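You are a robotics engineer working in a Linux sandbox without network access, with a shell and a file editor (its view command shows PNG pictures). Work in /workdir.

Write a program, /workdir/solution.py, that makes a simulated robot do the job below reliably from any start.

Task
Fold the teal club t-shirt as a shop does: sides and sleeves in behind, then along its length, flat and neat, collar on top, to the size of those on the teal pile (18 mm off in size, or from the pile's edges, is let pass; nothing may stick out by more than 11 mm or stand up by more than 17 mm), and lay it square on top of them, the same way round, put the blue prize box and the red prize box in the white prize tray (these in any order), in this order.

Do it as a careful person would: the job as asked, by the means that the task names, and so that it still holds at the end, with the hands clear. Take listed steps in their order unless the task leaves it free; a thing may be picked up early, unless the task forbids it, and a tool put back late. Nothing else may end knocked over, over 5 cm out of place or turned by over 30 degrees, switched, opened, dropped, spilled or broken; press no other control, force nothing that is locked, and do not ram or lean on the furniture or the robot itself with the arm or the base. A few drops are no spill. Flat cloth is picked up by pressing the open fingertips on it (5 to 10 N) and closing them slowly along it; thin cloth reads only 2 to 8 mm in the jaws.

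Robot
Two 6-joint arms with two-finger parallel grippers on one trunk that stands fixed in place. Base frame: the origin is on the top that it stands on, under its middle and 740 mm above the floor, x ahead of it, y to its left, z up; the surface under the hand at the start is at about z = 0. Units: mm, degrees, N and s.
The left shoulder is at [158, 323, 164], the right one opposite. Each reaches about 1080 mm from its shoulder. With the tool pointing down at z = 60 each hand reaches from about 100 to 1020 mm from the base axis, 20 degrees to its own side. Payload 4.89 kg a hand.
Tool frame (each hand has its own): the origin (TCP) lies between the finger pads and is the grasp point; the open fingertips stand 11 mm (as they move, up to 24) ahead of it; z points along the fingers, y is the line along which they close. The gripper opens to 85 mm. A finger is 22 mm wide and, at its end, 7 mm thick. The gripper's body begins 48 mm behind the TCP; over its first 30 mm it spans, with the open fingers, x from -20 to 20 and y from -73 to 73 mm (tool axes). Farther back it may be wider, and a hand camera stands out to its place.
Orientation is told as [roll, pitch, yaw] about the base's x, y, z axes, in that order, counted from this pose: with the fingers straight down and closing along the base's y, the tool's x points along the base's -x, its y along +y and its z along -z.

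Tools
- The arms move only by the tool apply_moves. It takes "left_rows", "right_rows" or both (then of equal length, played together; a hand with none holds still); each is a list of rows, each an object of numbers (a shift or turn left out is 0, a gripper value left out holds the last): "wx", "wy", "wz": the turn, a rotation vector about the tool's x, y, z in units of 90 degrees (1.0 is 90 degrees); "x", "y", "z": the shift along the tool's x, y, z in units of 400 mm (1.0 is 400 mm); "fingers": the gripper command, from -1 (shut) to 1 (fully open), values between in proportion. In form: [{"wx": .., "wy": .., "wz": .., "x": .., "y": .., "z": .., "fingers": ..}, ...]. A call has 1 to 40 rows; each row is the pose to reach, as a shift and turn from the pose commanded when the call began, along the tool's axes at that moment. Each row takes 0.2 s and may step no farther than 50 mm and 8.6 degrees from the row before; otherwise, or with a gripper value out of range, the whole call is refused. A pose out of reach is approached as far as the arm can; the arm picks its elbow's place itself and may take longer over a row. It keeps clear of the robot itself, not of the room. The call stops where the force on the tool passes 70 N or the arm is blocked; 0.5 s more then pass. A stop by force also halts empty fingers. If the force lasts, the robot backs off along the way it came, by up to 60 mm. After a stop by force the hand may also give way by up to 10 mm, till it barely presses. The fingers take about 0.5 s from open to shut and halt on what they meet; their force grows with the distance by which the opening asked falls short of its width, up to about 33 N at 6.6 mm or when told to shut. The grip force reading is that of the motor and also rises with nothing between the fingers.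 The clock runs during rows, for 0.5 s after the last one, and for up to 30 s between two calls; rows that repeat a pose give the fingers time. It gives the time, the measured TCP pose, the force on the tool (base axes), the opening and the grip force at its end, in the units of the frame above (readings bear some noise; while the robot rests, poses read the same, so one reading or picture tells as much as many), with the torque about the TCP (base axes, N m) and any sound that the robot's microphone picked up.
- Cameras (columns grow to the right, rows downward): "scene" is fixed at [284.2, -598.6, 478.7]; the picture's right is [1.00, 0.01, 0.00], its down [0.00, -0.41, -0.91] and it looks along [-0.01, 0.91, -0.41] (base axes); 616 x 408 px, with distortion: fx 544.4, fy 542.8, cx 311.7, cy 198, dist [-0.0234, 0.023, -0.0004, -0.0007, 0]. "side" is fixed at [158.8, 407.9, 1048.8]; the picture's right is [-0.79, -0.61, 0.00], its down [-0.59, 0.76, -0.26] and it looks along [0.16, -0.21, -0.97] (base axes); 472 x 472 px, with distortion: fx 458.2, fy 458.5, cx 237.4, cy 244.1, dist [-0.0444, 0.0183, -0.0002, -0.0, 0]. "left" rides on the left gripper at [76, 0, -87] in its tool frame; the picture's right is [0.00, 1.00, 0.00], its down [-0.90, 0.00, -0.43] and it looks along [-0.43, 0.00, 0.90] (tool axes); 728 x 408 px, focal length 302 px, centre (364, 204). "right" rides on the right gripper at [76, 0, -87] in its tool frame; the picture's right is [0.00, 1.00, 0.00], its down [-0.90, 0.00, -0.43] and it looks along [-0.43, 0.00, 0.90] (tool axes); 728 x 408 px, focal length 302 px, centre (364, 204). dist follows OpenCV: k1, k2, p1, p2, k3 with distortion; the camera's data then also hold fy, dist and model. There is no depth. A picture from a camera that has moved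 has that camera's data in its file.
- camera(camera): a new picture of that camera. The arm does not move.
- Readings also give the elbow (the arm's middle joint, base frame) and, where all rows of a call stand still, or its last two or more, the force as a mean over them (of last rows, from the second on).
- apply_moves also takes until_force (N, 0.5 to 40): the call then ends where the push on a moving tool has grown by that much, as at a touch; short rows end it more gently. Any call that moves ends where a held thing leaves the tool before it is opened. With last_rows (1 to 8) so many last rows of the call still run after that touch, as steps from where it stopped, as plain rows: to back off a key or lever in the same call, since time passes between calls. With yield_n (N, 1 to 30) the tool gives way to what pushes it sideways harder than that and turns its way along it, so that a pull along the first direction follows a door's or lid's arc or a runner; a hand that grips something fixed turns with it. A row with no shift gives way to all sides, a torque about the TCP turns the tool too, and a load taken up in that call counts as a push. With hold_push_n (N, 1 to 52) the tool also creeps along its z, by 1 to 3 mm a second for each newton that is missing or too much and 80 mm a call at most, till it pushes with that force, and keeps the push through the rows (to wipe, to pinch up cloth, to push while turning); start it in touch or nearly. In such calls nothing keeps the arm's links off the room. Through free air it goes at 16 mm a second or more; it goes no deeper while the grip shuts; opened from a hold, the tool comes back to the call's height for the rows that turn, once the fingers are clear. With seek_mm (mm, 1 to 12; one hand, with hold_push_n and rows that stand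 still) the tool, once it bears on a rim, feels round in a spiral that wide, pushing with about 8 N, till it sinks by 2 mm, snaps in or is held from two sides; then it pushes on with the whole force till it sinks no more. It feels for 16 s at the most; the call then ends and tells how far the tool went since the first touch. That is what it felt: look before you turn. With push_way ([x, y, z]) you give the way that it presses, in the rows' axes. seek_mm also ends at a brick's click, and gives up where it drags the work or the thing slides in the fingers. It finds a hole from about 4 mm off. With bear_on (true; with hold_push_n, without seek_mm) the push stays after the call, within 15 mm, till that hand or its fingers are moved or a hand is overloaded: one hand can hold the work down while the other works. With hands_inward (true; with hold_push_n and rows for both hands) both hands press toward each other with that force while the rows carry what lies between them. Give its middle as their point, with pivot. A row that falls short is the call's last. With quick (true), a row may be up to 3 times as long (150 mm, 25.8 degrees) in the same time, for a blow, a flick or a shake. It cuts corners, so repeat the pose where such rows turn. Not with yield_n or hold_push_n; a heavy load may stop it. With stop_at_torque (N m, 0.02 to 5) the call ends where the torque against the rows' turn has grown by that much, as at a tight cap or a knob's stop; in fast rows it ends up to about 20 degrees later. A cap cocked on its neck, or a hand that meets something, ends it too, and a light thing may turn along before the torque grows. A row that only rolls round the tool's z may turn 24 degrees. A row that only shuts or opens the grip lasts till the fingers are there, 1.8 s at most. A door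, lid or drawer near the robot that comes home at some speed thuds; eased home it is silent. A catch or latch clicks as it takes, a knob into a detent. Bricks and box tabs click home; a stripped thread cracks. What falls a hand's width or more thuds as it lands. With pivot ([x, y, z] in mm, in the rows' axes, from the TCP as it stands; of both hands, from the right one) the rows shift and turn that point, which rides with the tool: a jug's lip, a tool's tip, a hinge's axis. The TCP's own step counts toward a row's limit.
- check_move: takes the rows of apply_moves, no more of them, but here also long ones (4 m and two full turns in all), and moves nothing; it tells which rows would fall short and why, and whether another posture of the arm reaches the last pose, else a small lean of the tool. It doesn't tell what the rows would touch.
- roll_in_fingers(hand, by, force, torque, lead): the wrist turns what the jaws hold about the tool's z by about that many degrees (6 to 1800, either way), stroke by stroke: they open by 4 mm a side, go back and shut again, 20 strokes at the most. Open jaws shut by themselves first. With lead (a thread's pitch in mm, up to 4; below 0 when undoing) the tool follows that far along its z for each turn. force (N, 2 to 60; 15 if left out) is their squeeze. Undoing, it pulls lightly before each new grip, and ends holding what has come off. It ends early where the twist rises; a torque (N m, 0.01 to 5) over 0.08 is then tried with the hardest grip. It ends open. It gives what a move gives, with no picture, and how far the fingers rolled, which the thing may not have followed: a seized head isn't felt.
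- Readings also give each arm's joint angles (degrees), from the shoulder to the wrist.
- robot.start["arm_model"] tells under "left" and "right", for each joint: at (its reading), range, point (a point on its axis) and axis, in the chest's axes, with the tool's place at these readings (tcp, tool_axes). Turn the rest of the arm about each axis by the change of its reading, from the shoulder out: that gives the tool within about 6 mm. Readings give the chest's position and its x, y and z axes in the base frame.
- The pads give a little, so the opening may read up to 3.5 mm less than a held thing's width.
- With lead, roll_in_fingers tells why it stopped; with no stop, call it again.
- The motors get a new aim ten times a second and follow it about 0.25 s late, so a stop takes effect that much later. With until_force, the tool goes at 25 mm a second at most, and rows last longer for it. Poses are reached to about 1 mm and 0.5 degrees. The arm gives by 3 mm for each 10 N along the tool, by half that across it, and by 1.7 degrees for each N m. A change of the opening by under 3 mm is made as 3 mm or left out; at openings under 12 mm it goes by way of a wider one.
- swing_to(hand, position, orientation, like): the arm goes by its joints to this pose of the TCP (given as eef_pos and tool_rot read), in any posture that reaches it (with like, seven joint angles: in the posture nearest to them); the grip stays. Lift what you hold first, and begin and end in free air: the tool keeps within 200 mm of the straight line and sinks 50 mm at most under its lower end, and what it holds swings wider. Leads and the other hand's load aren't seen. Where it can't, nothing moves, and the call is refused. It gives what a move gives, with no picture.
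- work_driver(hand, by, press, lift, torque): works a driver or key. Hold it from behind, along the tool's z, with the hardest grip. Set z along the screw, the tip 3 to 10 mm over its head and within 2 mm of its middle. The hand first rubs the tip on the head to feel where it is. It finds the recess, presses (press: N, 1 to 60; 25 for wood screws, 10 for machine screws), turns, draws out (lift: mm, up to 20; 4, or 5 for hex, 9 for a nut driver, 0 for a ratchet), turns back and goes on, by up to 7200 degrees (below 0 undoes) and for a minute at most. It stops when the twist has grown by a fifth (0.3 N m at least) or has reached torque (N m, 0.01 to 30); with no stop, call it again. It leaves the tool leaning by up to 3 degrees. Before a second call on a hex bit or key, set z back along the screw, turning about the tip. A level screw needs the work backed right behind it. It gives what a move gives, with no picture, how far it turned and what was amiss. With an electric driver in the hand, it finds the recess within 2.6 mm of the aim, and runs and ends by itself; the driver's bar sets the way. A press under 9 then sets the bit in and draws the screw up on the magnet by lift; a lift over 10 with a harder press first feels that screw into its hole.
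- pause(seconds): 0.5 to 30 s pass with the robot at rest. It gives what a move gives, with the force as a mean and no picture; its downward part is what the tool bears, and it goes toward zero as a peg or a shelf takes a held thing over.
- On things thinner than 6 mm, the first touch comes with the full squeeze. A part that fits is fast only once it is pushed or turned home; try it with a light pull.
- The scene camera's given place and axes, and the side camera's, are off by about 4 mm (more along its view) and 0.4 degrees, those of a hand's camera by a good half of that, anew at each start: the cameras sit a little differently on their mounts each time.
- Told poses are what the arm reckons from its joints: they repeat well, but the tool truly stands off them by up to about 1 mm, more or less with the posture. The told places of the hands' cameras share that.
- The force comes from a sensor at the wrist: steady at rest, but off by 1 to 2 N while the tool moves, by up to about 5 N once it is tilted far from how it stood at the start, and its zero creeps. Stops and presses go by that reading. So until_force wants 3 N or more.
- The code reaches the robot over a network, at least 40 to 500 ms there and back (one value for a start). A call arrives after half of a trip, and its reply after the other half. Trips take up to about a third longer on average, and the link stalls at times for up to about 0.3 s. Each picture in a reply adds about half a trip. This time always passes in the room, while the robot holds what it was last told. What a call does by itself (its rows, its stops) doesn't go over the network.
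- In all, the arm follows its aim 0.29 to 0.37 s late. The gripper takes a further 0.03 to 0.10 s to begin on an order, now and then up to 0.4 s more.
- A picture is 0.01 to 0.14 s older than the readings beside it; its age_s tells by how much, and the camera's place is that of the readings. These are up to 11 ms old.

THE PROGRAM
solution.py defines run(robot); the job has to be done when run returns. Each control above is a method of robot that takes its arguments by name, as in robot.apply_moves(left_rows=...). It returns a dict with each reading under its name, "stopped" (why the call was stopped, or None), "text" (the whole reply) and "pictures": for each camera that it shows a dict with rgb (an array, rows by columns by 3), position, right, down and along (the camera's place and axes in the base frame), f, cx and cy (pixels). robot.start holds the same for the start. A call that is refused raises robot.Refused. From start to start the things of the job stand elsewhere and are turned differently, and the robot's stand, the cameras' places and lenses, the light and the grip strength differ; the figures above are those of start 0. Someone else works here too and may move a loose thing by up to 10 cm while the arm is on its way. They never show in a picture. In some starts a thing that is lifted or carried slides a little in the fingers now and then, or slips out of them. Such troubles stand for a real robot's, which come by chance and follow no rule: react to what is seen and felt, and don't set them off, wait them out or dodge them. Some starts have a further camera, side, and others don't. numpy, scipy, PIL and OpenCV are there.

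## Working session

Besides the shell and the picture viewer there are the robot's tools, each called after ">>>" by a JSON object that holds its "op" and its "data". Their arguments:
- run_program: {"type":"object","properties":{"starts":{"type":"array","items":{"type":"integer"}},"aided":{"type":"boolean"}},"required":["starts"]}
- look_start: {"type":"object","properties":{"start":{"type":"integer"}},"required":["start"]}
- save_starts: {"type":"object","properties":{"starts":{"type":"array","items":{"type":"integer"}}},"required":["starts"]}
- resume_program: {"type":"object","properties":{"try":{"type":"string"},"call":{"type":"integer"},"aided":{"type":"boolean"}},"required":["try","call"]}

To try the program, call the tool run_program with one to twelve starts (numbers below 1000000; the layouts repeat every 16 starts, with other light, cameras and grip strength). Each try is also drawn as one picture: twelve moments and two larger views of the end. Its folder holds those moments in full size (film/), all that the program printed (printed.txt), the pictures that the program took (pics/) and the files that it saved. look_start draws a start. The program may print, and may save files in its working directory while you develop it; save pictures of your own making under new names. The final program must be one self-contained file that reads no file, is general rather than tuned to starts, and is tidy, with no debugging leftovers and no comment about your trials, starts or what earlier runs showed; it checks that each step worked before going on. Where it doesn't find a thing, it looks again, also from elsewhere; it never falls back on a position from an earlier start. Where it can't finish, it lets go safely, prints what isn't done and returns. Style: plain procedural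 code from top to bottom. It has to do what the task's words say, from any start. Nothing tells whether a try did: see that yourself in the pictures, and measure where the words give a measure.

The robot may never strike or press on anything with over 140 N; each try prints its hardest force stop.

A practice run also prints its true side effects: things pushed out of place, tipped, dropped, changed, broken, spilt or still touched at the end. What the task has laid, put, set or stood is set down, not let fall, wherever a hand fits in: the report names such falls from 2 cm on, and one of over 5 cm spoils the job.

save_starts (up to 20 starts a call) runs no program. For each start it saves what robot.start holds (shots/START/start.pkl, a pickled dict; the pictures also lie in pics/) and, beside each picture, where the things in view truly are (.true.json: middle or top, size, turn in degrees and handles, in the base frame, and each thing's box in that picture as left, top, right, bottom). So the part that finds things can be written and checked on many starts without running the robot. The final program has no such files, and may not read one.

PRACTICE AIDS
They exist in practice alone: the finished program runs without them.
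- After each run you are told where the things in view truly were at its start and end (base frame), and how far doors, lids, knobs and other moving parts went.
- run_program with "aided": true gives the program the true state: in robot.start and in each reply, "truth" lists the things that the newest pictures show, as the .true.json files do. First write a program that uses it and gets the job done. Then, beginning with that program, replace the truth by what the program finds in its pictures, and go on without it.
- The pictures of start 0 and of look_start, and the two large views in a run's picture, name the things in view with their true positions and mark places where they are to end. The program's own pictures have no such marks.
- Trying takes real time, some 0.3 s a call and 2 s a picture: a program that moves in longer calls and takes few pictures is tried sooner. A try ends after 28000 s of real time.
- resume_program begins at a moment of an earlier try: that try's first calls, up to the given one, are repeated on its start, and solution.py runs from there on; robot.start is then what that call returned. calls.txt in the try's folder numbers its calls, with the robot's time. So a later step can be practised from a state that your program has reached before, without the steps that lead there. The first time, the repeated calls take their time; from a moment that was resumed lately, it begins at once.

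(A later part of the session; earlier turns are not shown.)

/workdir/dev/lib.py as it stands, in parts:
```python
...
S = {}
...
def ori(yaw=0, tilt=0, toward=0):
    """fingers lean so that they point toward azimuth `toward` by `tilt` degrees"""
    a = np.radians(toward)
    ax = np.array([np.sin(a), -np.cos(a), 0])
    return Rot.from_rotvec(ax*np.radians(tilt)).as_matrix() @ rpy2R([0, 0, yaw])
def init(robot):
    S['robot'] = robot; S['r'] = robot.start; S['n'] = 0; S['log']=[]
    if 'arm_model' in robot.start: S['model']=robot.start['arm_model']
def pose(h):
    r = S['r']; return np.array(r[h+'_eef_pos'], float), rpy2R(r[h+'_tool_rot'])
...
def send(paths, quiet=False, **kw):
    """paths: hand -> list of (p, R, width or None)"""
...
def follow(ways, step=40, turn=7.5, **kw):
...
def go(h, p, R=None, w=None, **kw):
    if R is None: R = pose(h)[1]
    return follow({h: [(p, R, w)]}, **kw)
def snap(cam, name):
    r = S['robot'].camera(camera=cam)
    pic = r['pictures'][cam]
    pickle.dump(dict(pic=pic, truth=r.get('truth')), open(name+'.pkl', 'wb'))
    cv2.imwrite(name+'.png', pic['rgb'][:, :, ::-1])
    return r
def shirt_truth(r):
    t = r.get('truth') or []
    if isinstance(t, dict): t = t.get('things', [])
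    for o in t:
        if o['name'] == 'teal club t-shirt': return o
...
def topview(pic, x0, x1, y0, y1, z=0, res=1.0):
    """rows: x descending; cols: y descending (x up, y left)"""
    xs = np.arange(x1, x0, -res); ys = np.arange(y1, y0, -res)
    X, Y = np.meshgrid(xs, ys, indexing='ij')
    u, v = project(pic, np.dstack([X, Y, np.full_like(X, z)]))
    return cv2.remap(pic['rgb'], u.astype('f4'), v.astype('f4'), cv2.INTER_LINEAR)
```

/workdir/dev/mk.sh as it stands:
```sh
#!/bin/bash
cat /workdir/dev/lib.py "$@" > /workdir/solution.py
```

View /workdir/v/t.png

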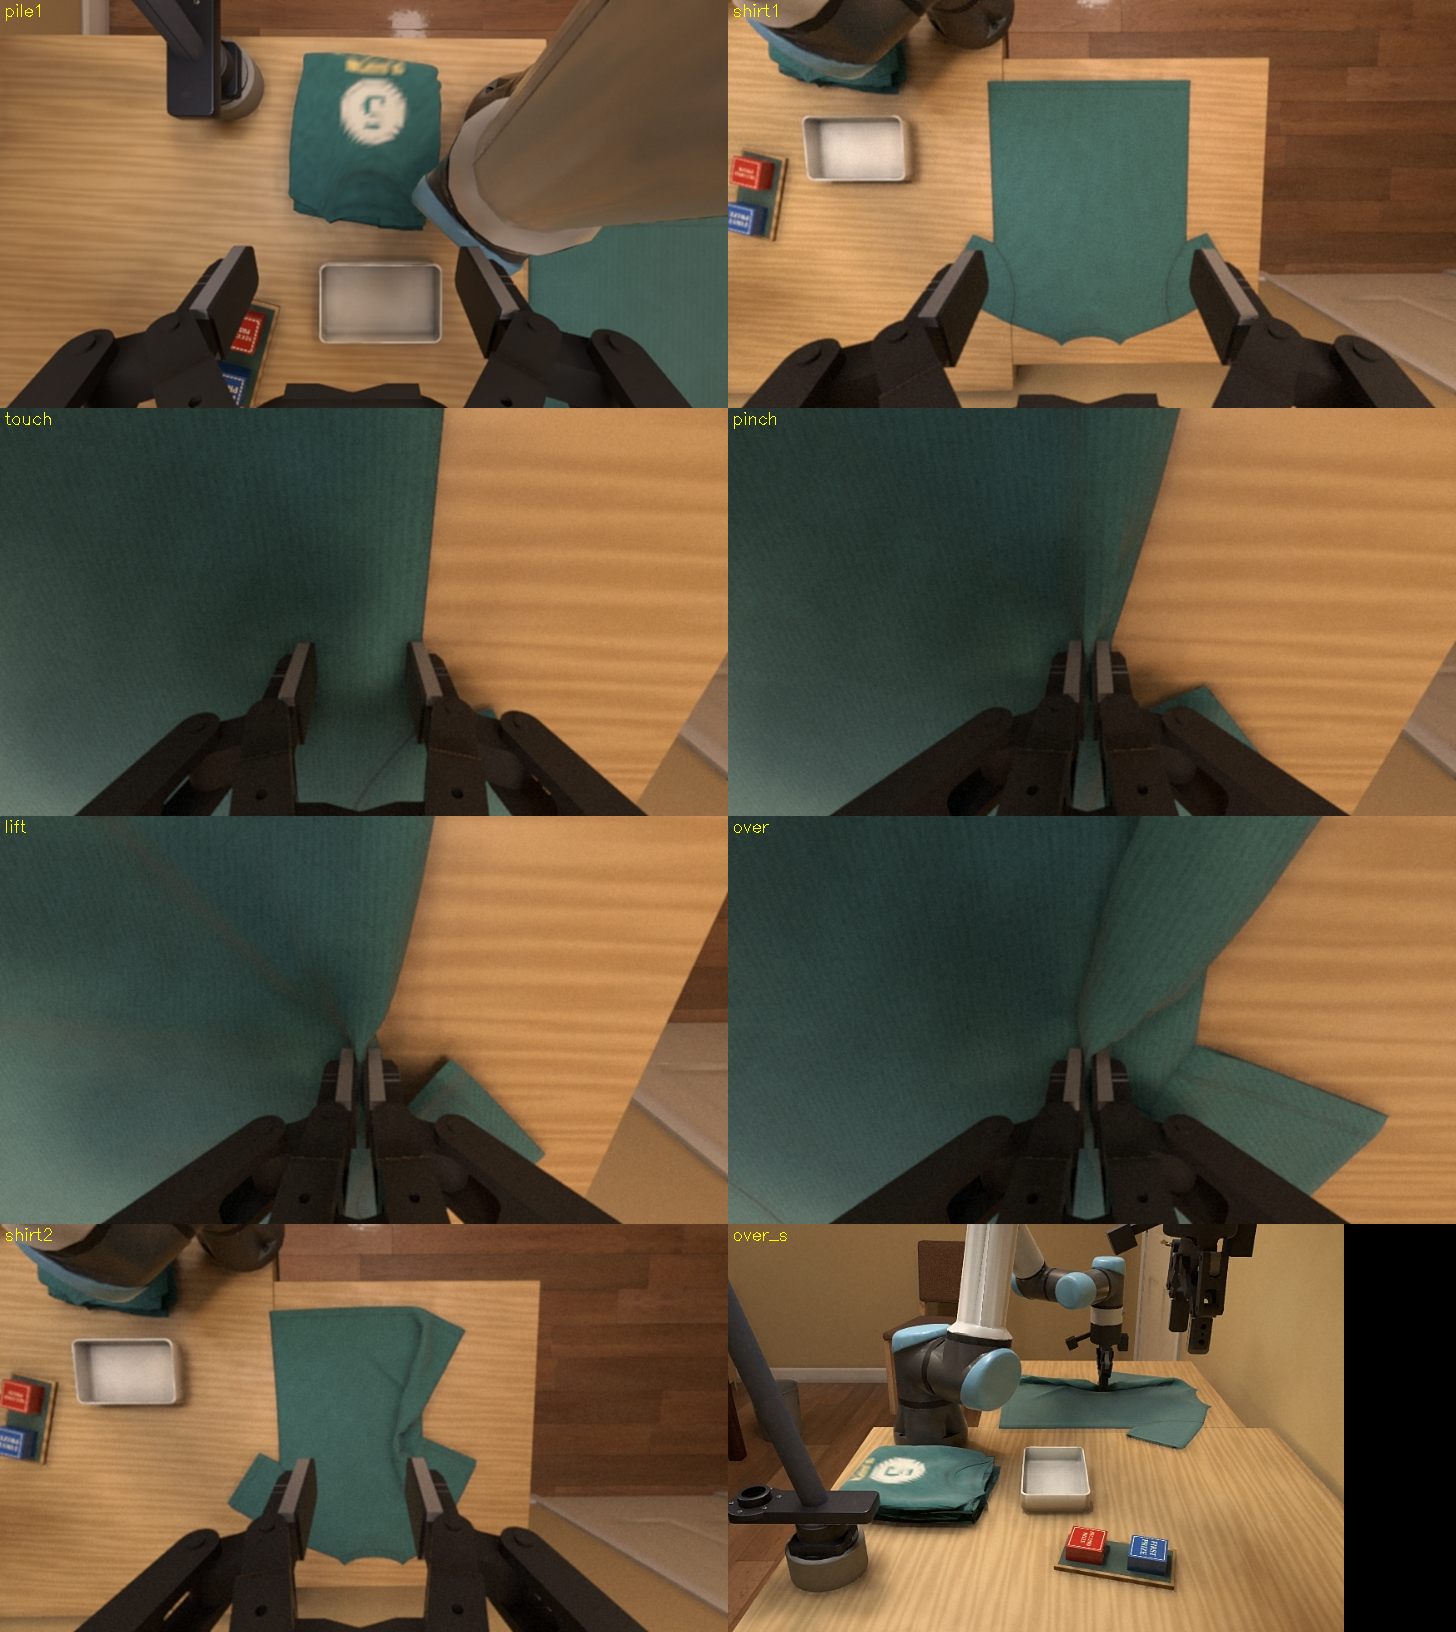

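```bash
cd /workdir/dev; which gcc cc g++ clang tcc; python3 -c "import numba" ; cat >> lib.py <<'EOF'
import os, re
def startno():
    m = re.search(r'start(\d+)', os.getcwd()); print('cwd', os.getcwd())
    return int(m.group(1)) if m else None
def shirt_frame(t):
    c = np.array(t['own_corners'])[:, :2]; o = (c[0]+c[1])/2
    u = np.array(t['neck'][:2])-o; u /= np.linalg.norm(u); v = np.array([-u[1], u[0]])
    S['yaw'] = np.degrees(np.arctan2(u[1], u[0]))
    return lambda a, b, z=0: np.array([*(o+a*u+b*v), z])
def pinch(h, xy, yaw=0, w=30, force=7, ztouch=26):
    R = ori(yaw)
    follow({h: [([xy[0], xy[1], 80], R, w), ([xy[0], xy[1], ztouch+6], R, w)]})
    p, _ = pose(h)
    rows = [(p, R, w)]*4+[(p, R, x) for x in np.linspace(w, 0, 6)]+[(p, R, 0)]*2
    return send({h: rows}, hold_push_n=force)
def look(name, p=(400, 640, 480), R=None):
    go('left', p, ori(0, 10, 180) if R is None else R, 85)
    r = snap('left', name); print(name, shirt_truth(r))
    cv2.imwrite(name+'_top.png', topview(r['pictures']['left'], 120, 760, 300, 980)[:, :, ::-1])
    return r
def arc(a, b, hgt, Ra, Rb, n=10, z0=27, z1=32):
    v = Rot.from_matrix(Ra.T@Rb).as_rotvec(); out = []
    for s in np.linspace(0, 1, n+1)[1:]:
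        q = (1-np.cos(np.pi*s))/2
        p = a+(b-a)*q; p[2] = z0+(z1-z0)*q+hgt*np.sin(np.pi*s)
        out.append((p, Ra@Rot.from_rotvec(v*q).as_matrix(), None))
    return out
def release(h, w=30):
    p, R = pose(h)
    send({h: [(p, R, w)]*2})
    return follow({h: [(p-R[:, 2]*25, R, w), (p-R[:, 2]*25+[0, 0, 60], R, w)]})
EOF
cat > e2.py <<'EOF'
def run(robot):
    init(robot); k=startno(); t0=time.time()
    P=shirt_frame(shirt_truth(robot.start))
    def sleeve(s,tilt,yaw=0):
        a=P(345,s*243); b=P(345,s*(215-243-8))
        pinch('left',a,yaw)
        follow({'left':arc(a,b,85,ori(yaw),ori(yaw,tilt,s*90),14)},step=25)
        snap('left','a%d_hold_sl'%S['n'])
        release('left')
    def hem(s,tilt,yaw=0):
        a=P(18,s*165); b=P(14,s*(215-165-8))
        pinch('left',a,yaw)
        follow({'left':arc(a,b,40,ori(yaw),ori(yaw,tilt,s*90),10)},step=25)
        snap('left','a%d_hold_hem'%S['n'])
        release('left')
    if k==0:
        sleeve(1,40); look('l1'); 
    if k==16:
        hem(1,40); look('l1'); sleeve(1,40); look('l2')
    if k==32:
        hem(1,0,90); look('l1'); sleeve(1,0,90); look('l2')
    if k==48:
        hem(1,40,90); look('l1'); sleeve(1,40,90); look('l2')
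    print('real',time.time()-t0)
EOF
./mk.sh e2.py
```

```text
which: no gcc in (/usr/local/sbin:/usr/local/bin:/usr/sbin:/usr/bin:/sbin:/bin)
which: no cc in (/usr/local/sbin:/usr/local/bin:/usr/sbin:/usr/bin:/sbin:/bin)
which: no g++ in (/usr/local/sbin:/usr/local/bin:/usr/sbin:/usr/bin:/sbin:/bin)
which: no clang in (/usr/local/sbin:/usr/local/bin:/usr/sbin:/usr/bin:/sbin:/bin)
which: no tcc in (/usr/local/sbin:/usr/local/bin:/usr/sbin:/usr/bin:/sbin:/bin)
Traceback (most recent call last):
  File "<string>", line 1, in <module>
    import numba
ModuleNotFoundError: No module named 'numba'
```

>>> {"op": "run_program", "data": {"starts": [0,16,32,48], "aided": true}}

```text
start 0: the program ran to its end; ended at 17 s after 8 calls; force stops 0; side effects: none; picture: runs/003_start0/film.png
truly, at the start (base frame, mm): teal club t-shirt middle [449.0, 625.0, 2.0], its own corners (two of the hem, then the upper outer ends) [[189.0, 443.0, 2.0], [189.0, 807.0, 3.0], [576.0, 900.0, 3.0], [576.0, 350.0, 3.0]], the middle of its top edge [673.0, 625.0, 2.0], 100% lying open; blue prize box middle [432.0, 4.0, 20.0], turned -105.0 degrees; prize tray top [310.0, 220.0, 4.0], turned -90.0 degrees; red prize box middle [351.0, 26.0, 20.0], turned -105.0 degrees; prize board middle [391.0, 15.0, 4.0], turned -105.0 degrees; white prize tray middle [310.0, 220.0, 18.0], turned -90.0 degrees; folded club t-shirt middle [84.0, 201.0, 31.0], turned -93.0 degrees; folded club t-shirt middle [93.0, 201.0, 10.0], turned -96.0 degrees
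truly, at the end (base frame, mm): teal club t-shirt middle [451.0, 600.0, 4.0], its own corners (two of the hem, then the upper outer ends) [[197.0, 448.0, 2.0], [199.0, 729.0, 9.0], [570.0, 617.0, 22.0], [580.0, 363.0, 2.0]], the middle of its top edge [673.0, 636.0, 2.0], 78% lying open; blue prize box middle [432.0, 4.0, 20.0], turned -105.0 degrees; prize tray top [310.0, 220.0, 4.0], turned -90.0 degrees; red prize box middle [351.0, 26.0, 20.0], turned -105.0 degrees; prize board middle [391.0, 15.0, 4.0], turned -105.0 degrees; white prize tray middle [310.0, 220.0, 18.0], turned -90.0 degrees; folded club t-shirt middle [84.0, 201.0, 31.0], turned -93.0 degrees; folded club t-shirt middle [93.0, 201.0, 10.0], turned -96.0 degrees
cwd /workdir/runs/003_start0
[1] t=2.9 l p=[533.8, 867.3, 31.9] r=[0.0, -0.1, 0.0] F=[-0.1, 0.0, 0.4] w=30.0 g=0.1
[2] t=6.4 l p=[534.5, 868.0, 26.7] r=[0.3, -0.1, 0.0] F=[-0.6, -1.1, 6.6] w=2.8 g=32.8
[3] t=11.5 l p=[533.3, 588.3, 30.4] r=[39.5, 0.1, 0.2] F=[-3.4, -0.1, 0.4] w=2.8 g=32.8
[4] t=12.9 l p=[533.3, 588.3, 30.3] r=[39.5, 0.1, 0.2] F=[-2.7, 1.0, 1.5] w=30.0 g=0.0
[5] t=14.3 l p=[533.7, 572.4, 109.4] r=[39.5, 0.2, 0.2] F=[-3.0, 0.6, -0.6] w=29.6 g=0.1
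[6] t=17.1 l p=[400.5, 639.0, 480.5] r=[0.0, 9.9, -0.1] F=[0.5, -1.0, -0.8] w=85.2 g=0.0
l1 {'name': 'teal club t-shirt', 'centre': [451.0, 600.0, 4.0], 'corners': [[197.0, 448.0, 2.0], [580.0, 363.0, 2.0], [668.0, 722.0, 4.0], [193.0, 737.0, 14.0]], 'top_z': 27.0, 'own_corners': [[197.0, 448.0, 2.0], [199.0, 729.0, 9.0], [570.0, 617.0, 22.0], [580.0, 363.0, 2.0]], 'lies_open': 0.78, 'neck': [673.0, 636.0, 2.0]}
real 123.51690649986267

start 16: the program ran to its end; ended at 38 s after 16 calls; force stops 0; side effects: none; picture: runs/003_start16/film.png
truly, at the start (base frame, mm): teal club t-shirt middle [449.0, 625.0, 2.0], its own corners (two of the hem, then the upper outer ends) [[189.0, 443.0, 2.0], [189.0, 807.0, 3.0], [576.0, 900.0, 3.0], [576.0, 350.0, 3.0]], the middle of its top edge [673.0, 625.0, 2.0], 100% lying open; blue prize box middle [432.0, 4.0, 20.0], turned -105.0 degrees; prize tray top [310.0, 220.0, 4.0], turned -90.0 degrees; red prize box middle [351.0, 26.0, 20.0], turned -105.0 degrees; prize board middle [391.0, 15.0, 4.0], turned -105.0 degrees; white prize tray middle [310.0, 220.0, 18.0], turned -90.0 degrees
truly, at the end (base frame, mm): teal club t-shirt middle [438.0, 601.0, 5.0], its own corners (two of the hem, then the upper outer ends) [[180.0, 453.0, 2.0], [181.0, 723.0, 17.0], [520.0, 609.0, 20.0], [569.0, 361.0, 2.0]], the middle of its top edge [659.0, 632.0, 2.0], 79% lying open; blue prize box middle [432.0, 4.0, 20.0], turned -105.0 degrees; prize tray top [310.0, 220.0, 4.0], turned -90.0 degrees; red prize box middle [351.0, 26.0, 20.0], turned -105.0 degrees; prize board middle [391.0, 15.0, 4.0], turned -105.0 degrees; white prize tray middle [310.0, 220.0, 18.0], turned -90.0 degrees
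cwd /workdir/runs/003_start16
[1] t=3.6 l p=[206.7, 790.0, 32.4] r=[0.0, 0.0, 0.1] F=[-0.1, -0.4, 0.5] w=29.9 g=0.0
[2] t=7.7 l p=[207.5, 790.7, 26.2] r=[0.3, 0.1, 0.1] F=[-1.5, 0.1, 7.6] w=2.3 g=39.8
[3] t=9.7 l p=[204.3, 720.2, 67.1] r=[22.2, -0.2, -0.4] F=[0.2, 1.1, 0.9] w=2.3 g=39.4
[4] t=11.1 l p=[204.3, 720.2, 67.0] r=[22.2, -0.1, -0.3] F=[0.1, 1.0, 0.7] w=29.9 g=0.1
[5] t=12.5 l p=[204.4, 709.6, 150.1] r=[22.4, -0.2, -0.4] F=[0.0, 0.6, 0.4] w=30.4 g=0.1
[6] t=15.2 l p=[399.6, 640.2, 479.7] r=[0.2, 9.9, 0.0] F=[-0.5, -0.2, -0.4] w=85.3 g=0.1
l1 {'name': 'teal club t-shirt', 'centre': [440.0, 629.0, 3.0], 'corners': [[190.0, 789.0, 12.0], [180.0, 456.0, 2.0], [565.0, 356.0, 2.0], [551.0, 897.0, 2.0]], 'top_z': 20.0, 'own_corners': [[180.0, 456.0, 2.0], [195.0, 785.0, 2.0], [551.0, 897.0, 2.0], [565.0, 356.0, 2.0]], 'lies_open': 1.0, 'neck': [664.0, 630.0, 2.0]}
[7] t=18.9 l p=[533.0, 866.9, 31.9] r=[-0.1, 0.3, 0.3] F=[0.1, -0.2, 0.3] w=30.4 g=0.0
[8] t=27.1 l p=[533.1, 867.7, 26.6] r=[0.1, -0.4, -0.3] F=[1.7, -0.3, 6.7] w=2.0 g=20.8
[9] t=32.2 l p=[534.6, 588.1, 29.2] r=[39.7, 0.0, 0.3] F=[-0.1, 1.1, 2.0] w=2.0 g=21.6
[10] t=33.7 l p=[534.5, 588.4, 30.0] r=[39.7, -0.1, 0.3] F=[1.2, 0.6, 3.9] w=30.4 g=0.1
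[11] t=35.0 l p=[534.2, 571.7, 107.1] r=[39.6, 0.3, 0.1] F=[0.1, 0.9, 1.2] w=29.9 g=0.0
[12] t=38.0 l p=[399.9, 638.2, 480.5] r=[0.5, 9.7, 0.2] F=[-0.2, -0.6, -0.1] w=85.3 g=0.0
l2 {'name': 'teal club t-shirt', 'centre': [438.0, 601.0, 5.0], 'corners': [[180.0, 453.0, 2.0], [569.0, 361.0, 2.0], [655.0, 716.0, 3.0], [185.0, 758.0, 17.0]], 'top_z': 35.0, 'own_corners': [[180.0, 453.0, 2.0], [181.0, 723.0, 17.0], [520.0, 609.0, 20.0], [569.0, 361.0, 2.0]], 'lies_open': 0.79, 'neck': [659.0, 632.0, 2.0]}
real 184.68388652801514

start 32: the program ran to its end; ended at 40 s after 16 calls; force stops 0; side effects: none; picture: runs/003_start32/film.png
truly, at the start (base frame, mm): teal club t-shirt middle [449.0, 625.0, 2.0], its own corners (two of the hem, then the upper outer ends) [[189.0, 443.0, 2.0], [189.0, 807.0, 3.0], [576.0, 900.0, 3.0], [576.0, 350.0, 3.0]], the middle of its top edge [673.0, 625.0, 2.0], 100% lying open; blue prize box middle [432.0, 4.0, 20.0], turned -105.0 degrees; prize tray top [310.0, 220.0, 4.0], turned -90.0 degrees; red prize box middle [351.0, 26.0, 20.0], turned -105.0 degrees; prize board middle [391.0, 15.0, 4.0], turned -105.0 degrees; white prize tray middle [310.0, 220.0, 18.0], turned -90.0 degrees
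truly, at the end (base frame, mm): teal club t-shirt middle [437.0, 589.0, 5.0], its own corners (two of the hem, then the upper outer ends) [[184.0, 443.0, 2.0], [184.0, 672.0, 22.0], [526.0, 602.0, 24.0], [574.0, 358.0, 2.0]], the middle of its top edge [661.0, 635.0, 2.0], 74% lying open; blue prize box middle [432.0, 4.0, 20.0], turned -105.0 degrees; prize tray top [310.0, 220.0, 4.0], turned -90.0 degrees; red prize box middle [351.0, 26.0, 20.0], turned -105.0 degrees; prize board middle [391.0, 15.0, 4.0], turned -105.0 degrees; white prize tray middle [310.0, 220.0, 18.0], turned -90.0 degrees
cwd /workdir/runs/003_start32
[1] t=3.7 l p=[207.0, 789.6, 32.1] r=[-0.2, 0.0, 90.1] F=[0.6, 0.6, 0.3] w=30.0 g=0.2
[2] t=7.6 l p=[207.1, 790.4, 26.6] r=[0.1, 0.0, 90.1] F=[-1.0, 0.4, 7.2] w=1.6 g=32.3
[3] t=10.6 l p=[202.5, 667.7, 30.9] r=[0.0, 0.0, 90.1] F=[0.8, 1.2, 5.8] w=1.6 g=31.5
[4] t=13.3 l p=[202.9, 667.9, 31.7] r=[0.0, 0.1, 90.1] F=[0.4, -0.1, 1.2] w=30.4 g=0.1
[5] t=14.8 l p=[202.4, 665.9, 113.2] r=[-0.1, -0.2, 89.5] F=[-0.3, -0.3, -0.9] w=30.4 g=0.0
[6] t=18.2 l p=[401.2, 641.8, 478.9] r=[0.1, 10.2, 0.4] F=[-0.5, -0.1, -0.7] w=85.2 g=0.1
l1 {'name': 'teal club t-shirt', 'centre': [436.0, 616.0, 4.0], 'corners': [[184.0, 443.0, 2.0], [563.0, 351.0, 3.0], [676.0, 695.0, 2.0], [504.0, 885.0, 3.0]], 'top_z': 26.0, 'own_corners': [[184.0, 443.0, 2.0], [176.0, 670.0, 16.0], [516.0, 881.0, 2.0], [574.0, 358.0, 2.0]], 'lies_open': 0.91, 'neck': [662.0, 635.0, 2.0]}
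[7] t=22.5 l p=[534.3, 866.2, 32.1] r=[-0.2, 0.1, 89.7] F=[-1.1, 0.2, -0.3] w=30.4 g=0.0
[8] t=26.4 l p=[534.4, 866.7, 26.3] r=[0.4, 0.0, 90.2] F=[-0.9, -0.9, 6.7] w=2.0 g=32.8
[9] t=31.8 l p=[534.8, 589.0, 32.0] r=[-0.3, 0.0, 90.2] F=[-1.1, 2.0, 7.0] w=2.0 g=32.5
[10] t=34.5 l p=[534.9, 589.1, 32.5] r=[-0.4, -0.1, 90.2] F=[-0.1, 0.2, -0.2] w=30.0 g=0.1
[11] t=36.1 l p=[533.5, 588.4, 113.1] r=[-0.4, -0.1, 90.2] F=[0.1, -0.8, -0.8] w=30.0 g=0.1
[12] t=39.6 l p=[402.3, 642.9, 480.1] r=[-0.2, 10.2, -0.4] F=[-0.1, -0.4, -0.9] w=85.2 g=0.1
l2 {'name': 'teal club t-shirt', 'centre': [437.0, 589.0, 5.0], 'corners': [[184.0, 443.0, 2.0], [574.0, 358.0, 2.0], [674.0, 691.0, 4.0], [181.0, 699.0, 8.0]], 'top_z': 33.0, 'own_corners': [[184.0, 443.0, 2.0], [184.0, 672.0, 22.0], [526.0, 602.0, 24.0], [574.0, 358.0, 2.0]], 'lies_open': 0.74, 'neck': [661.0, 635.0, 2.0]}
real 190.89284348487854

start 48: the program ran to its end; ended at 38 s after 16 calls; force stops 0; side effects: none; picture: runs/003_start48/film.png
truly, at the start (base frame, mm): teal club t-shirt middle [449.0, 625.0, 2.0], its own corners (two of the hem, then the upper outer ends) [[189.0, 443.0, 2.0], [189.0, 807.0, 3.0], [576.0, 900.0, 3.0], [576.0, 350.0, 3.0]], the middle of its top edge [673.0, 625.0, 2.0], 100% lying open; blue prize box middle [432.0, 4.0, 20.0], turned -105.0 degrees; prize tray top [310.0, 220.0, 4.0], turned -90.0 degrees; red prize box middle [351.0, 26.0, 20.0], turned -105.0 degrees; prize board middle [391.0, 15.0, 4.0], turned -105.0 degrees; white prize tray middle [310.0, 220.0, 18.0], turned -90.0 degrees
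truly, at the end (base frame, mm): teal club t-shirt middle [441.0, 592.0, 5.0], its own corners (two of the hem, then the upper outer ends) [[185.0, 445.0, 2.0], [195.0, 739.0, 9.0], [548.0, 627.0, 25.0], [575.0, 357.0, 2.0]], the middle of its top edge [662.0, 635.0, 2.0], 77% lying open; blue prize box middle [432.0, 4.0, 20.0], turned -105.0 degrees; prize tray top [310.0, 220.0, 4.0], turned -90.0 degrees; red prize box middle [351.0, 26.0, 20.0], turned -105.0 degrees; prize board middle [391.0, 15.0, 4.0], turned -105.0 degrees; white prize tray middle [310.0, 220.0, 18.0], turned -90.0 degrees
cwd /workdir/runs/003_start48
[1] t=3.6 l p=[206.9, 790.1, 32.1] r=[0.1, 0.2, 90.1] F=[0.0, 0.3, -0.1] w=30.0 g=0.0
[2] t=7.8 l p=[207.0, 790.1, 26.4] r=[-0.3, -0.4, 90.1] F=[0.8, 0.0, 7.3] w=2.3 g=34.4
[3] t=9.8 l p=[204.5, 720.0, 66.9] r=[0.0, -22.4, 89.9] F=[0.4, 0.1, -0.2] w=2.3 g=34.1
[4] t=11.3 l p=[204.4, 720.0, 66.7] r=[0.0, -22.4, 89.9] F=[0.3, 0.0, -0.2] w=30.4 g=0.1
[5] t=12.7 l p=[204.7, 709.8, 149.8] r=[0.0, -22.4, 89.9] F=[0.3, -0.1, -0.5] w=30.4 g=0.0
[6] t=16.1 l p=[400.9, 639.0, 479.0] r=[0.2, 10.1, 0.0] F=[-0.5, 0.4, -0.3] w=85.1 g=0.1
l1 {'name': 'teal club t-shirt', 'centre': [441.0, 624.0, 3.0], 'corners': [[185.0, 752.0, 2.0], [185.0, 445.0, 2.0], [574.0, 355.0, 2.0], [547.0, 897.0, 2.0]], 'top_z': 29.0, 'own_corners': [[185.0, 445.0, 2.0], [185.0, 752.0, 2.0], [547.0, 897.0, 2.0], [574.0, 355.0, 2.0]], 'lies_open': 0.99, 'neck': [665.0, 632.0, 2.0]}
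[7] t=20.1 l p=[533.7, 867.2, 31.9] r=[0.0, 0.1, 89.9] F=[0.1, 0.0, -0.1] w=30.4 g=0.0
[8] t=24.3 l p=[534.4, 867.9, 26.1] r=[0.0, -0.1, 89.9] F=[-0.8, -0.8, 6.7] w=2.6 g=33.9
[9] t=29.5 l p=[534.5, 588.2, 32.2] r=[-0.1, -40.0, 90.2] F=[-0.4, 1.7, 6.2] w=2.6 g=34.0
[10] t=32.4 l p=[534.8, 588.1, 34.2] r=[-0.1, -40.0, 90.2] F=[-0.3, 0.2, -0.3] w=29.7 g=0.0
[11] t=33.8 l p=[534.0, 572.5, 106.4] r=[-0.1, -40.0, 90.1] F=[0.3, 0.2, -0.8] w=30.0 g=0.0
[12] t=37.5 l p=[400.4, 639.9, 480.4] r=[0.1, 10.0, 0.1] F=[-0.4, 0.0, 0.1] w=85.1 g=0.0
l2 {'name': 'teal club t-shirt', 'centre': [441.0, 592.0, 5.0], 'corners': [[185.0, 445.0, 2.0], [575.0, 357.0, 2.0], [677.0, 694.0, 2.0], [203.0, 754.0, 13.0]], 'top_z': 30.0, 'own_corners': [[185.0, 445.0, 2.0], [195.0, 739.0, 9.0], [548.0, 627.0, 25.0], [575.0, 357.0, 2.0]], 'lies_open': 0.77, 'neck': [662.0, 635.0, 2.0]}
real 193.41912746429443
```

```bash
cd /workdir/runs; ls; tail -n 30 00[3-6]*/printed.txt | cut -c1-330
```

```text
002_start0
003_start0
003_start16
003_start32
003_start48
==> 003_start0/printed.txt <==
cwd /workdir/runs/003_start0
[1] t=2.9 l p=[533.8, 867.3, 31.9] r=[0.0, -0.1, 0.0] F=[-0.1, 0.0, 0.4] w=30.0 g=0.1
[2] t=6.4 l p=[534.5, 868.0, 26.7] r=[0.3, -0.1, 0.0] F=[-0.6, -1.1, 6.6] w=2.8 g=32.8
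[3] t=11.5 l p=[533.3, 588.3, 30.4] r=[39.5, 0.1, 0.2] F=[-3.4, -0.1, 0.4] w=2.8 g=32.8
[4] t=12.9 l p=[533.3, 588.3, 30.3] r=[39.5, 0.1, 0.2] F=[-2.7, 1.0, 1.5] w=30.0 g=0.0
[5] t=14.3 l p=[533.7, 572.4, 109.4] r=[39.5, 0.2, 0.2] F=[-3.0, 0.6, -0.6] w=29.6 g=0.1
[6] t=17.1 l p=[400.5, 639.0, 480.5] r=[0.0, 9.9, -0.1] F=[0.5, -1.0, -0.8] w=85.2 g=0.0
l1 {'name': 'teal club t-shirt', 'centre': [451.0, 600.0, 4.0], 'corners': [[197.0, 448.0, 2.0], [580.0, 363.0, 2.0], [668.0, 722.0, 4.0], [193.0, 737.0, 14.0]], 'top_z': 27.0, 'own_corners': [[197.0, 448.0, 2.0], [199.0, 729.0, 9.0], [570.0, 617.0, 22.0], [580.0, 363.0, 2.0]], 'lies_open': 0.78, 'neck': [673.0, 636.0, 2.0]}
real 123.51690649986267

==> 003_start16/printed.txt <==
cwd /workdir/runs/003_start16
[1] t=3.6 l p=[206.7, 790.0, 32.4] r=[0.0, 0.0, 0.1] F=[-0.1, -0.4, 0.5] w=29.9 g=0.0
[2] t=7.7 l p=[207.5, 790.7, 26.2] r=[0.3, 0.1, 0.1] F=[-1.5, 0.1, 7.6] w=2.3 g=39.8
[3] t=9.7 l p=[204.3, 720.2, 67.1] r=[22.2, -0.2, -0.4] F=[0.2, 1.1, 0.9] w=2.3 g=39.4
[4] t=11.1 l p=[204.3, 720.2, 67.0] r=[22.2, -0.1, -0.3] F=[0.1, 1.0, 0.7] w=29.9 g=0.1
[5] t=12.5 l p=[204.4, 709.6, 150.1] r=[22.4, -0.2, -0.4] F=[0.0, 0.6, 0.4] w=30.4 g=0.1
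[6] t=15.2 l p=[399.6, 640.2, 479.7] r=[0.2, 9.9, 0.0] F=[-0.5, -0.2, -0.4] w=85.3 g=0.1
l1 {'name': 'teal club t-shirt', 'centre': [440.0, 629.0, 3.0], 'corners': [[190.0, 789.0, 12.0], [180.0, 456.0, 2.0], [565.0, 356.0, 2.0], [551.0, 897.0, 2.0]], 'top_z': 20.0, 'own_corners': [[180.0, 456.0, 2.0], [195.0, 785.0, 2.0], [551.0, 897.0, 2.0], [565.0, 356.0, 2.0]], 'lies_open': 1.0, 'neck': [664.0, 630.0, 2.0]}
[7] t=18.9 l p=[533.0, 866.9, 31.9] r=[-0.1, 0.3, 0.3] F=[0.1, -0.2, 0.3] w=30.4 g=0.0
[8] t=27.1 l p=[533.1, 867.7, 26.6] r=[0.1, -0.4, -0.3] F=[1.7, -0.3, 6.7] w=2.0 g=20.8
[9] t=32.2 l p=[534.6, 588.1, 29.2] r=[39.7, 0.0, 0.3] F=[-0.1, 1.1, 2.0] w=2.0 g=21.6
[10] t=33.7 l p=[534.5, 588.4, 30.0] r=[39.7, -0.1, 0.3] F=[1.2, 0.6, 3.9] w=30.4 g=0.1
[11] t=35.0 l p=[534.2, 571.7, 107.1] r=[39.6, 0.3, 0.1] F=[0.1, 0.9, 1.2] w=29.9 g=0.0
[12] t=38.0 l p=[399.9, 638.2, 480.5] r=[0.5, 9.7, 0.2] F=[-0.2, -0.6, -0.1] w=85.3 g=0.0
l2 {'name': 'teal club t-shirt', 'centre': [438.0, 601.0, 5.0], 'corners': [[180.0, 453.0, 2.0], [569.0, 361.0, 2.0], [655.0, 716.0, 3.0], [185.0, 758.0, 17.0]], 'top_z': 35.0, 'own_corners': [[180.0, 453.0, 2.0], [181.0, 723.0, 17.0], [520.0, 609.0, 20.0], [569.0, 361.0, 2.0]], 'lies_open': 0.79, 'neck': [659.0, 632.0, 2.0]}
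real 184.68388652801514

==> 003_start32/printed.txt <==
cwd /workdir/runs/003_start32
[1] t=3.7 l p=[207.0, 789.6, 32.1] r=[-0.2, 0.0, 90.1] F=[0.6, 0.6, 0.3] w=30.0 g=0.2
[2] t=7.6 l p=[207.1, 790.4, 26.6] r=[0.1, 0.0, 90.1] F=[-1.0, 0.4, 7.2] w=1.6 g=32.3
[3] t=10.6 l p=[202.5, 667.7, 30.9] r=[0.0, 0.0, 90.1] F=[0.8, 1.2, 5.8] w=1.6 g=31.5
[4] t=13.3 l p=[202.9, 667.9, 31.7] r=[0.0, 0.1, 90.1] F=[0.4, -0.1, 1.2] w=30.4 g=0.1
[5] t=14.8 l p=[202.4, 665.9, 113.2] r=[-0.1, -0.2, 89.5] F=[-0.3, -0.3, -0.9] w=30.4 g=0.0
[6] t=18.2 l p=[401.2, 641.8, 478.9] r=[0.1, 10.2, 0.4] F=[-0.5, -0.1, -0.7] w=85.2 g=0.1
l1 {'name': 'teal club t-shirt', 'centre': [436.0, 616.0, 4.0], 'corners': [[184.0, 443.0, 2.0], [563.0, 351.0, 3.0], [676.0, 695.0, 2.0], [504.0, 885.0, 3.0]], 'top_z': 26.0, 'own_corners': [[184.0, 443.0, 2.0], [176.0, 670.0, 16.0], [516.0, 881.0, 2.0], [574.0, 358.0, 2.0]], 'lies_open': 0.91, 'neck': [662.0, 635.0, 2.0]}
[7] t=22.5 l p=[534.3, 866.2, 32.1] r=[-0.2, 0.1, 89.7] F=[-1.1, 0.2, -0.3] w=30.4 g=0.0
[8] t=26.4 l p=[534.4, 866.7, 26.3] r=[0.4, 0.0, 90.2] F=[-0.9, -0.9, 6.7] w=2.0 g=32.8
[9] t=31.8 l p=[534.8, 589.0, 32.0] r=[-0.3, 0.0, 90.2] F=[-1.1, 2.0, 7.0] w=2.0 g=32.5
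[10] t=34.5 l p=[534.9, 589.1, 32.5] r=[-0.4, -0.1, 90.2] F=[-0.1, 0.2, -0.2] w=30.0 g=0.1
[11] t=36.1 l p=[533.5, 588.4, 113.1] r=[-0.4, -0.1, 90.2] F=[0.1, -0.8, -0.8] w=30.0 g=0.1
[12] t=39.6 l p=[402.3, 642.9, 480.1] r=[-0.2, 10.2, -0.4] F=[-0.1, -0.4, -0.9] w=85.2 g=0.1
l2 {'name': 'teal club t-shirt', 'centre': [437.0, 589.0, 5.0], 'corners': [[184.0, 443.0, 2.0], [574.0, 358.0, 2.0], [674.0, 691.0, 4.0], [181.0, 699.0, 8.0]], 'top_z': 33.0, 'own_corners': [[184.0, 443.0, 2.0], [184.0, 672.0, 22.0], [526.0, 602.0, 24.0], [574.0, 358.0, 2.0]], 'lies_open': 0.74, 'neck': [661.0, 635.0, 2.0]}
real 190.89284348487854

==> 003_start48/printed.txt <==
cwd /workdir/runs/003_start48
[1] t=3.6 l p=[206.9, 790.1, 32.1] r=[0.1, 0.2, 90.1] F=[0.0, 0.3, -0.1] w=30.0 g=0.0
[2] t=7.8 l p=[207.0, 790.1, 26.4] r=[-0.3, -0.4, 90.1] F=[0.8, 0.0, 7.3] w=2.3 g=34.4
[3] t=9.8 l p=[204.5, 720.0, 66.9] r=[0.0, -22.4, 89.9] F=[0.4, 0.1, -0.2] w=2.3 g=34.1
[4] t=11.3 l p=[204.4, 720.0, 66.7] r=[0.0, -22.4, 89.9] F=[0.3, 0.0, -0.2] w=30.4 g=0.1
[5] t=12.7 l p=[204.7, 709.8, 149.8] r=[0.0, -22.4, 89.9] F=[0.3, -0.1, -0.5] w=30.4 g=0.0
[6] t=16.1 l p=[400.9, 639.0, 479.0] r=[0.2, 10.1, 0.0] F=[-0.5, 0.4, -0.3] w=85.1 g=0.1
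l1 {'name': 'teal club t-shirt', 'centre': [441.0, 624.0, 3.0], 'corners': [[185.0, 752.0, 2.0], [185.0, 445.0, 2.0], [574.0, 355.0, 2.0], [547.0, 897.0, 2.0]], 'top_z': 29.0, 'own_corners': [[185.0, 445.0, 2.0], [185.0, 752.0, 2.0], [547.0, 897.0, 2.0], [574.0, 355.0, 2.0]], 'lies_open': 0.99, 'neck': [665.0, 632.0, 2.0]}
[7] t=20.1 l p=[533.7, 867.2, 31.9] r=[0.0, 0.1, 89.9] F=[0.1, 0.0, -0.1] w=30.4 g=0.0
[8] t=24.3 l p=[534.4, 867.9, 26.1] r=[0.0, -0.1, 89.9] F=[-0.8, -0.8, 6.7] w=2.6 g=33.9
[9] t=29.5 l p=[534.5, 588.2, 32.2] r=[-0.1, -40.0, 90.2] F=[-0.4, 1.7, 6.2] w=2.6 g=34.0
[10] t=32.4 l p=[534.8, 588.1, 34.2] r=[-0.1, -40.0, 90.2] F=[-0.3, 0.2, -0.3] w=29.7 g=0.0
[11] t=33.8 l p=[534.0, 572.5, 106.4] r=[-0.1, -40.0, 90.1] F=[0.3, 0.2, -0.8] w=30.0 g=0.0
[12] t=37.5 l p=[400.4, 639.9, 480.4] r=[0.1, 10.0, 0.1] F=[-0.4, 0.0, 0.1] w=85.1 g=0.0
l2 {'name': 'teal club t-shirt', 'centre': [441.0, 592.0, 5.0], 'corners': [[185.0, 445.0, 2.0], [575.0, 357.0, 2.0], [677.0, 694.0, 2.0], [203.0, 754.0, 13.0]], 'top_z': 30.0, 'own_corners': [[185.0, 445.0, 2.0], [195.0, 739.0, 9.0], [548.0, 627.0, 25.0], [575.0, 357.0, 2.0]], 'lies_open': 0.77, 'neck': [662.0, 635.0, 2.0]}
real 193.41912746429443
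```

```bash
cd /workdir/dev; cat > tile.py <<'EOF'
#!/usr/bin/env python3
import sys, cv2, numpy as np, glob, os
# tile.py run cols scale names...   (run may be a glob such as 003_start1)
runs=sorted(glob.glob('/workdir/runs/%s'%sys.argv[1]) or glob.glob('/workdir/runs/%s*'%sys.argv[1]), key=lambda s:(s.split('_start')[0], int(''.join(c for c in s.split('_start')[1].split('_')[0] if c.isdigit()))))
cols=int(sys.argv[2]); sc=float(sys.argv[3])
ims=[]
for run in runs:
  for n in sys.argv[4:]:
    for f in sorted(glob.glob(f'{run}/{n}.png')):
        im=cv2.imread(f); im=cv2.resize(im,None,fx=sc,fy=sc,interpolation=cv2.INTER_AREA if sc<1 else cv2.INTER_CUBIC)
        if os.environ.get('G'): im=(255*(im/255.)**float(os.environ['G'])).astype('u1')
        cv2.putText(im,run.split('_start')[1]+' '+os.path.basename(f)[:-4],(4,16),0,0.55,(0,255,255),1); ims.append(im)
H=max(i.shape[0] for i in ims); W=max(i.shape[1] for i in ims)
ims=[cv2.copyMakeBorder(i,0,H-i.shape[0],0,W-i.shape[1],cv2.BORDER_CONSTANT) for i in ims]
while len(ims)%cols: ims.append(ims[0]*0)
cv2.imwrite('/workdir/v/t.png',np.vstack([np.hstack(ims[k:k+cols]) for k in range(0,len(ims),cols)]))
EOF
./tile.py 003 3 0.8 'l?' '*hold_sl'
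```

```text
(no output)
```

View /workdir/v/t.png

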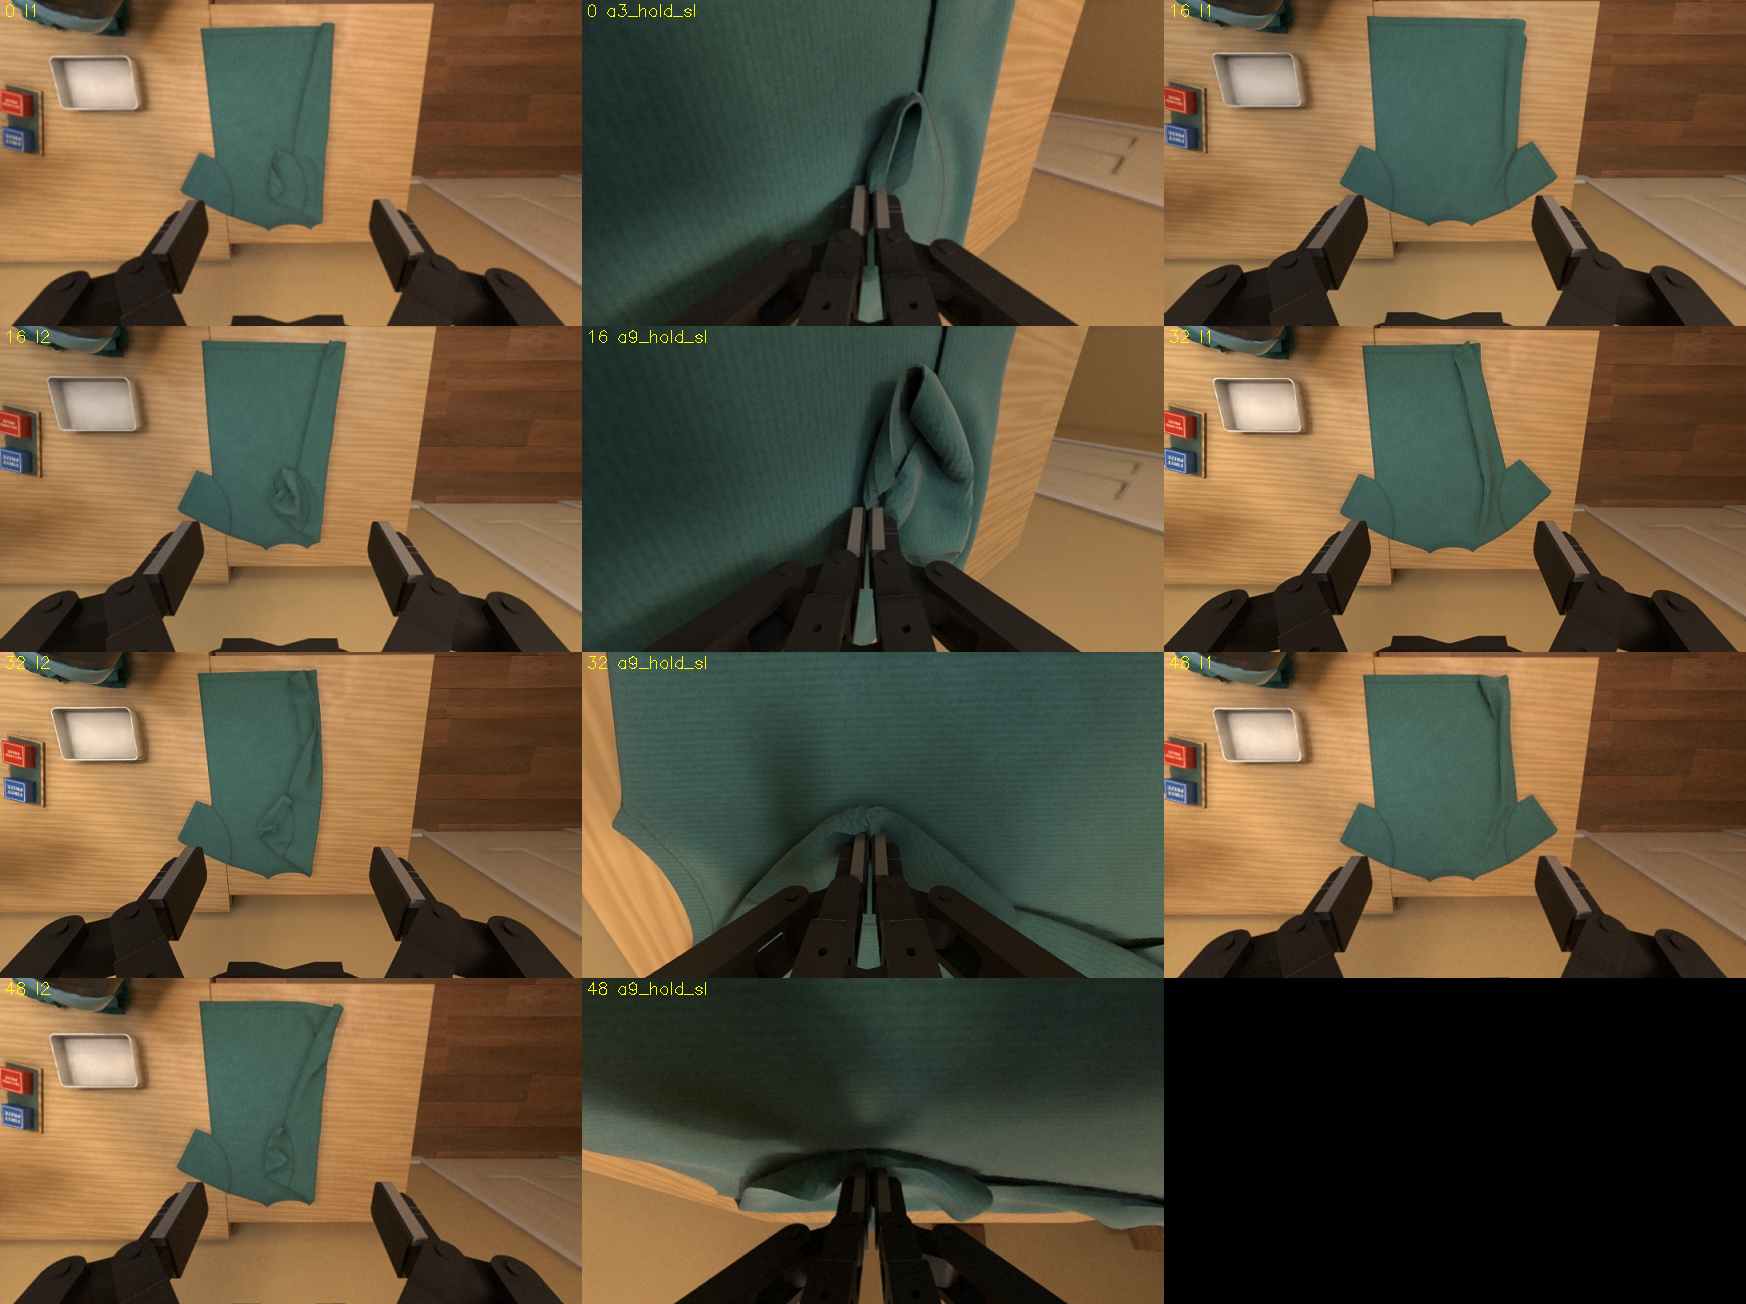

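```bash
cd /workdir/dev; G=0.7 ./tile.py 003_start0 2 1.3 'l1_top' '*hold_sl'; cat ../runs/003_start16/calls.txt | head -8; ls ../runs/003_start16
```

```text
1 3.6 s apply_moves
2 7.7 s apply_moves
3 9.7 s apply_moves
4 9.7 s camera
5 11.1 s apply_moves
6 12.5 s apply_moves
7 15.2 s apply_moves
8 15.3 s camera
a3_hold_hem.pkl
a3_hold_hem.png
a9_hold_sl.pkl
a9_hold_sl.png
calls.txt
film
film.png
l1.pkl
l1.png
l1_top.png
l2.pkl
l2.png
l2_top.png
pics
printed.txt
solution.py
```

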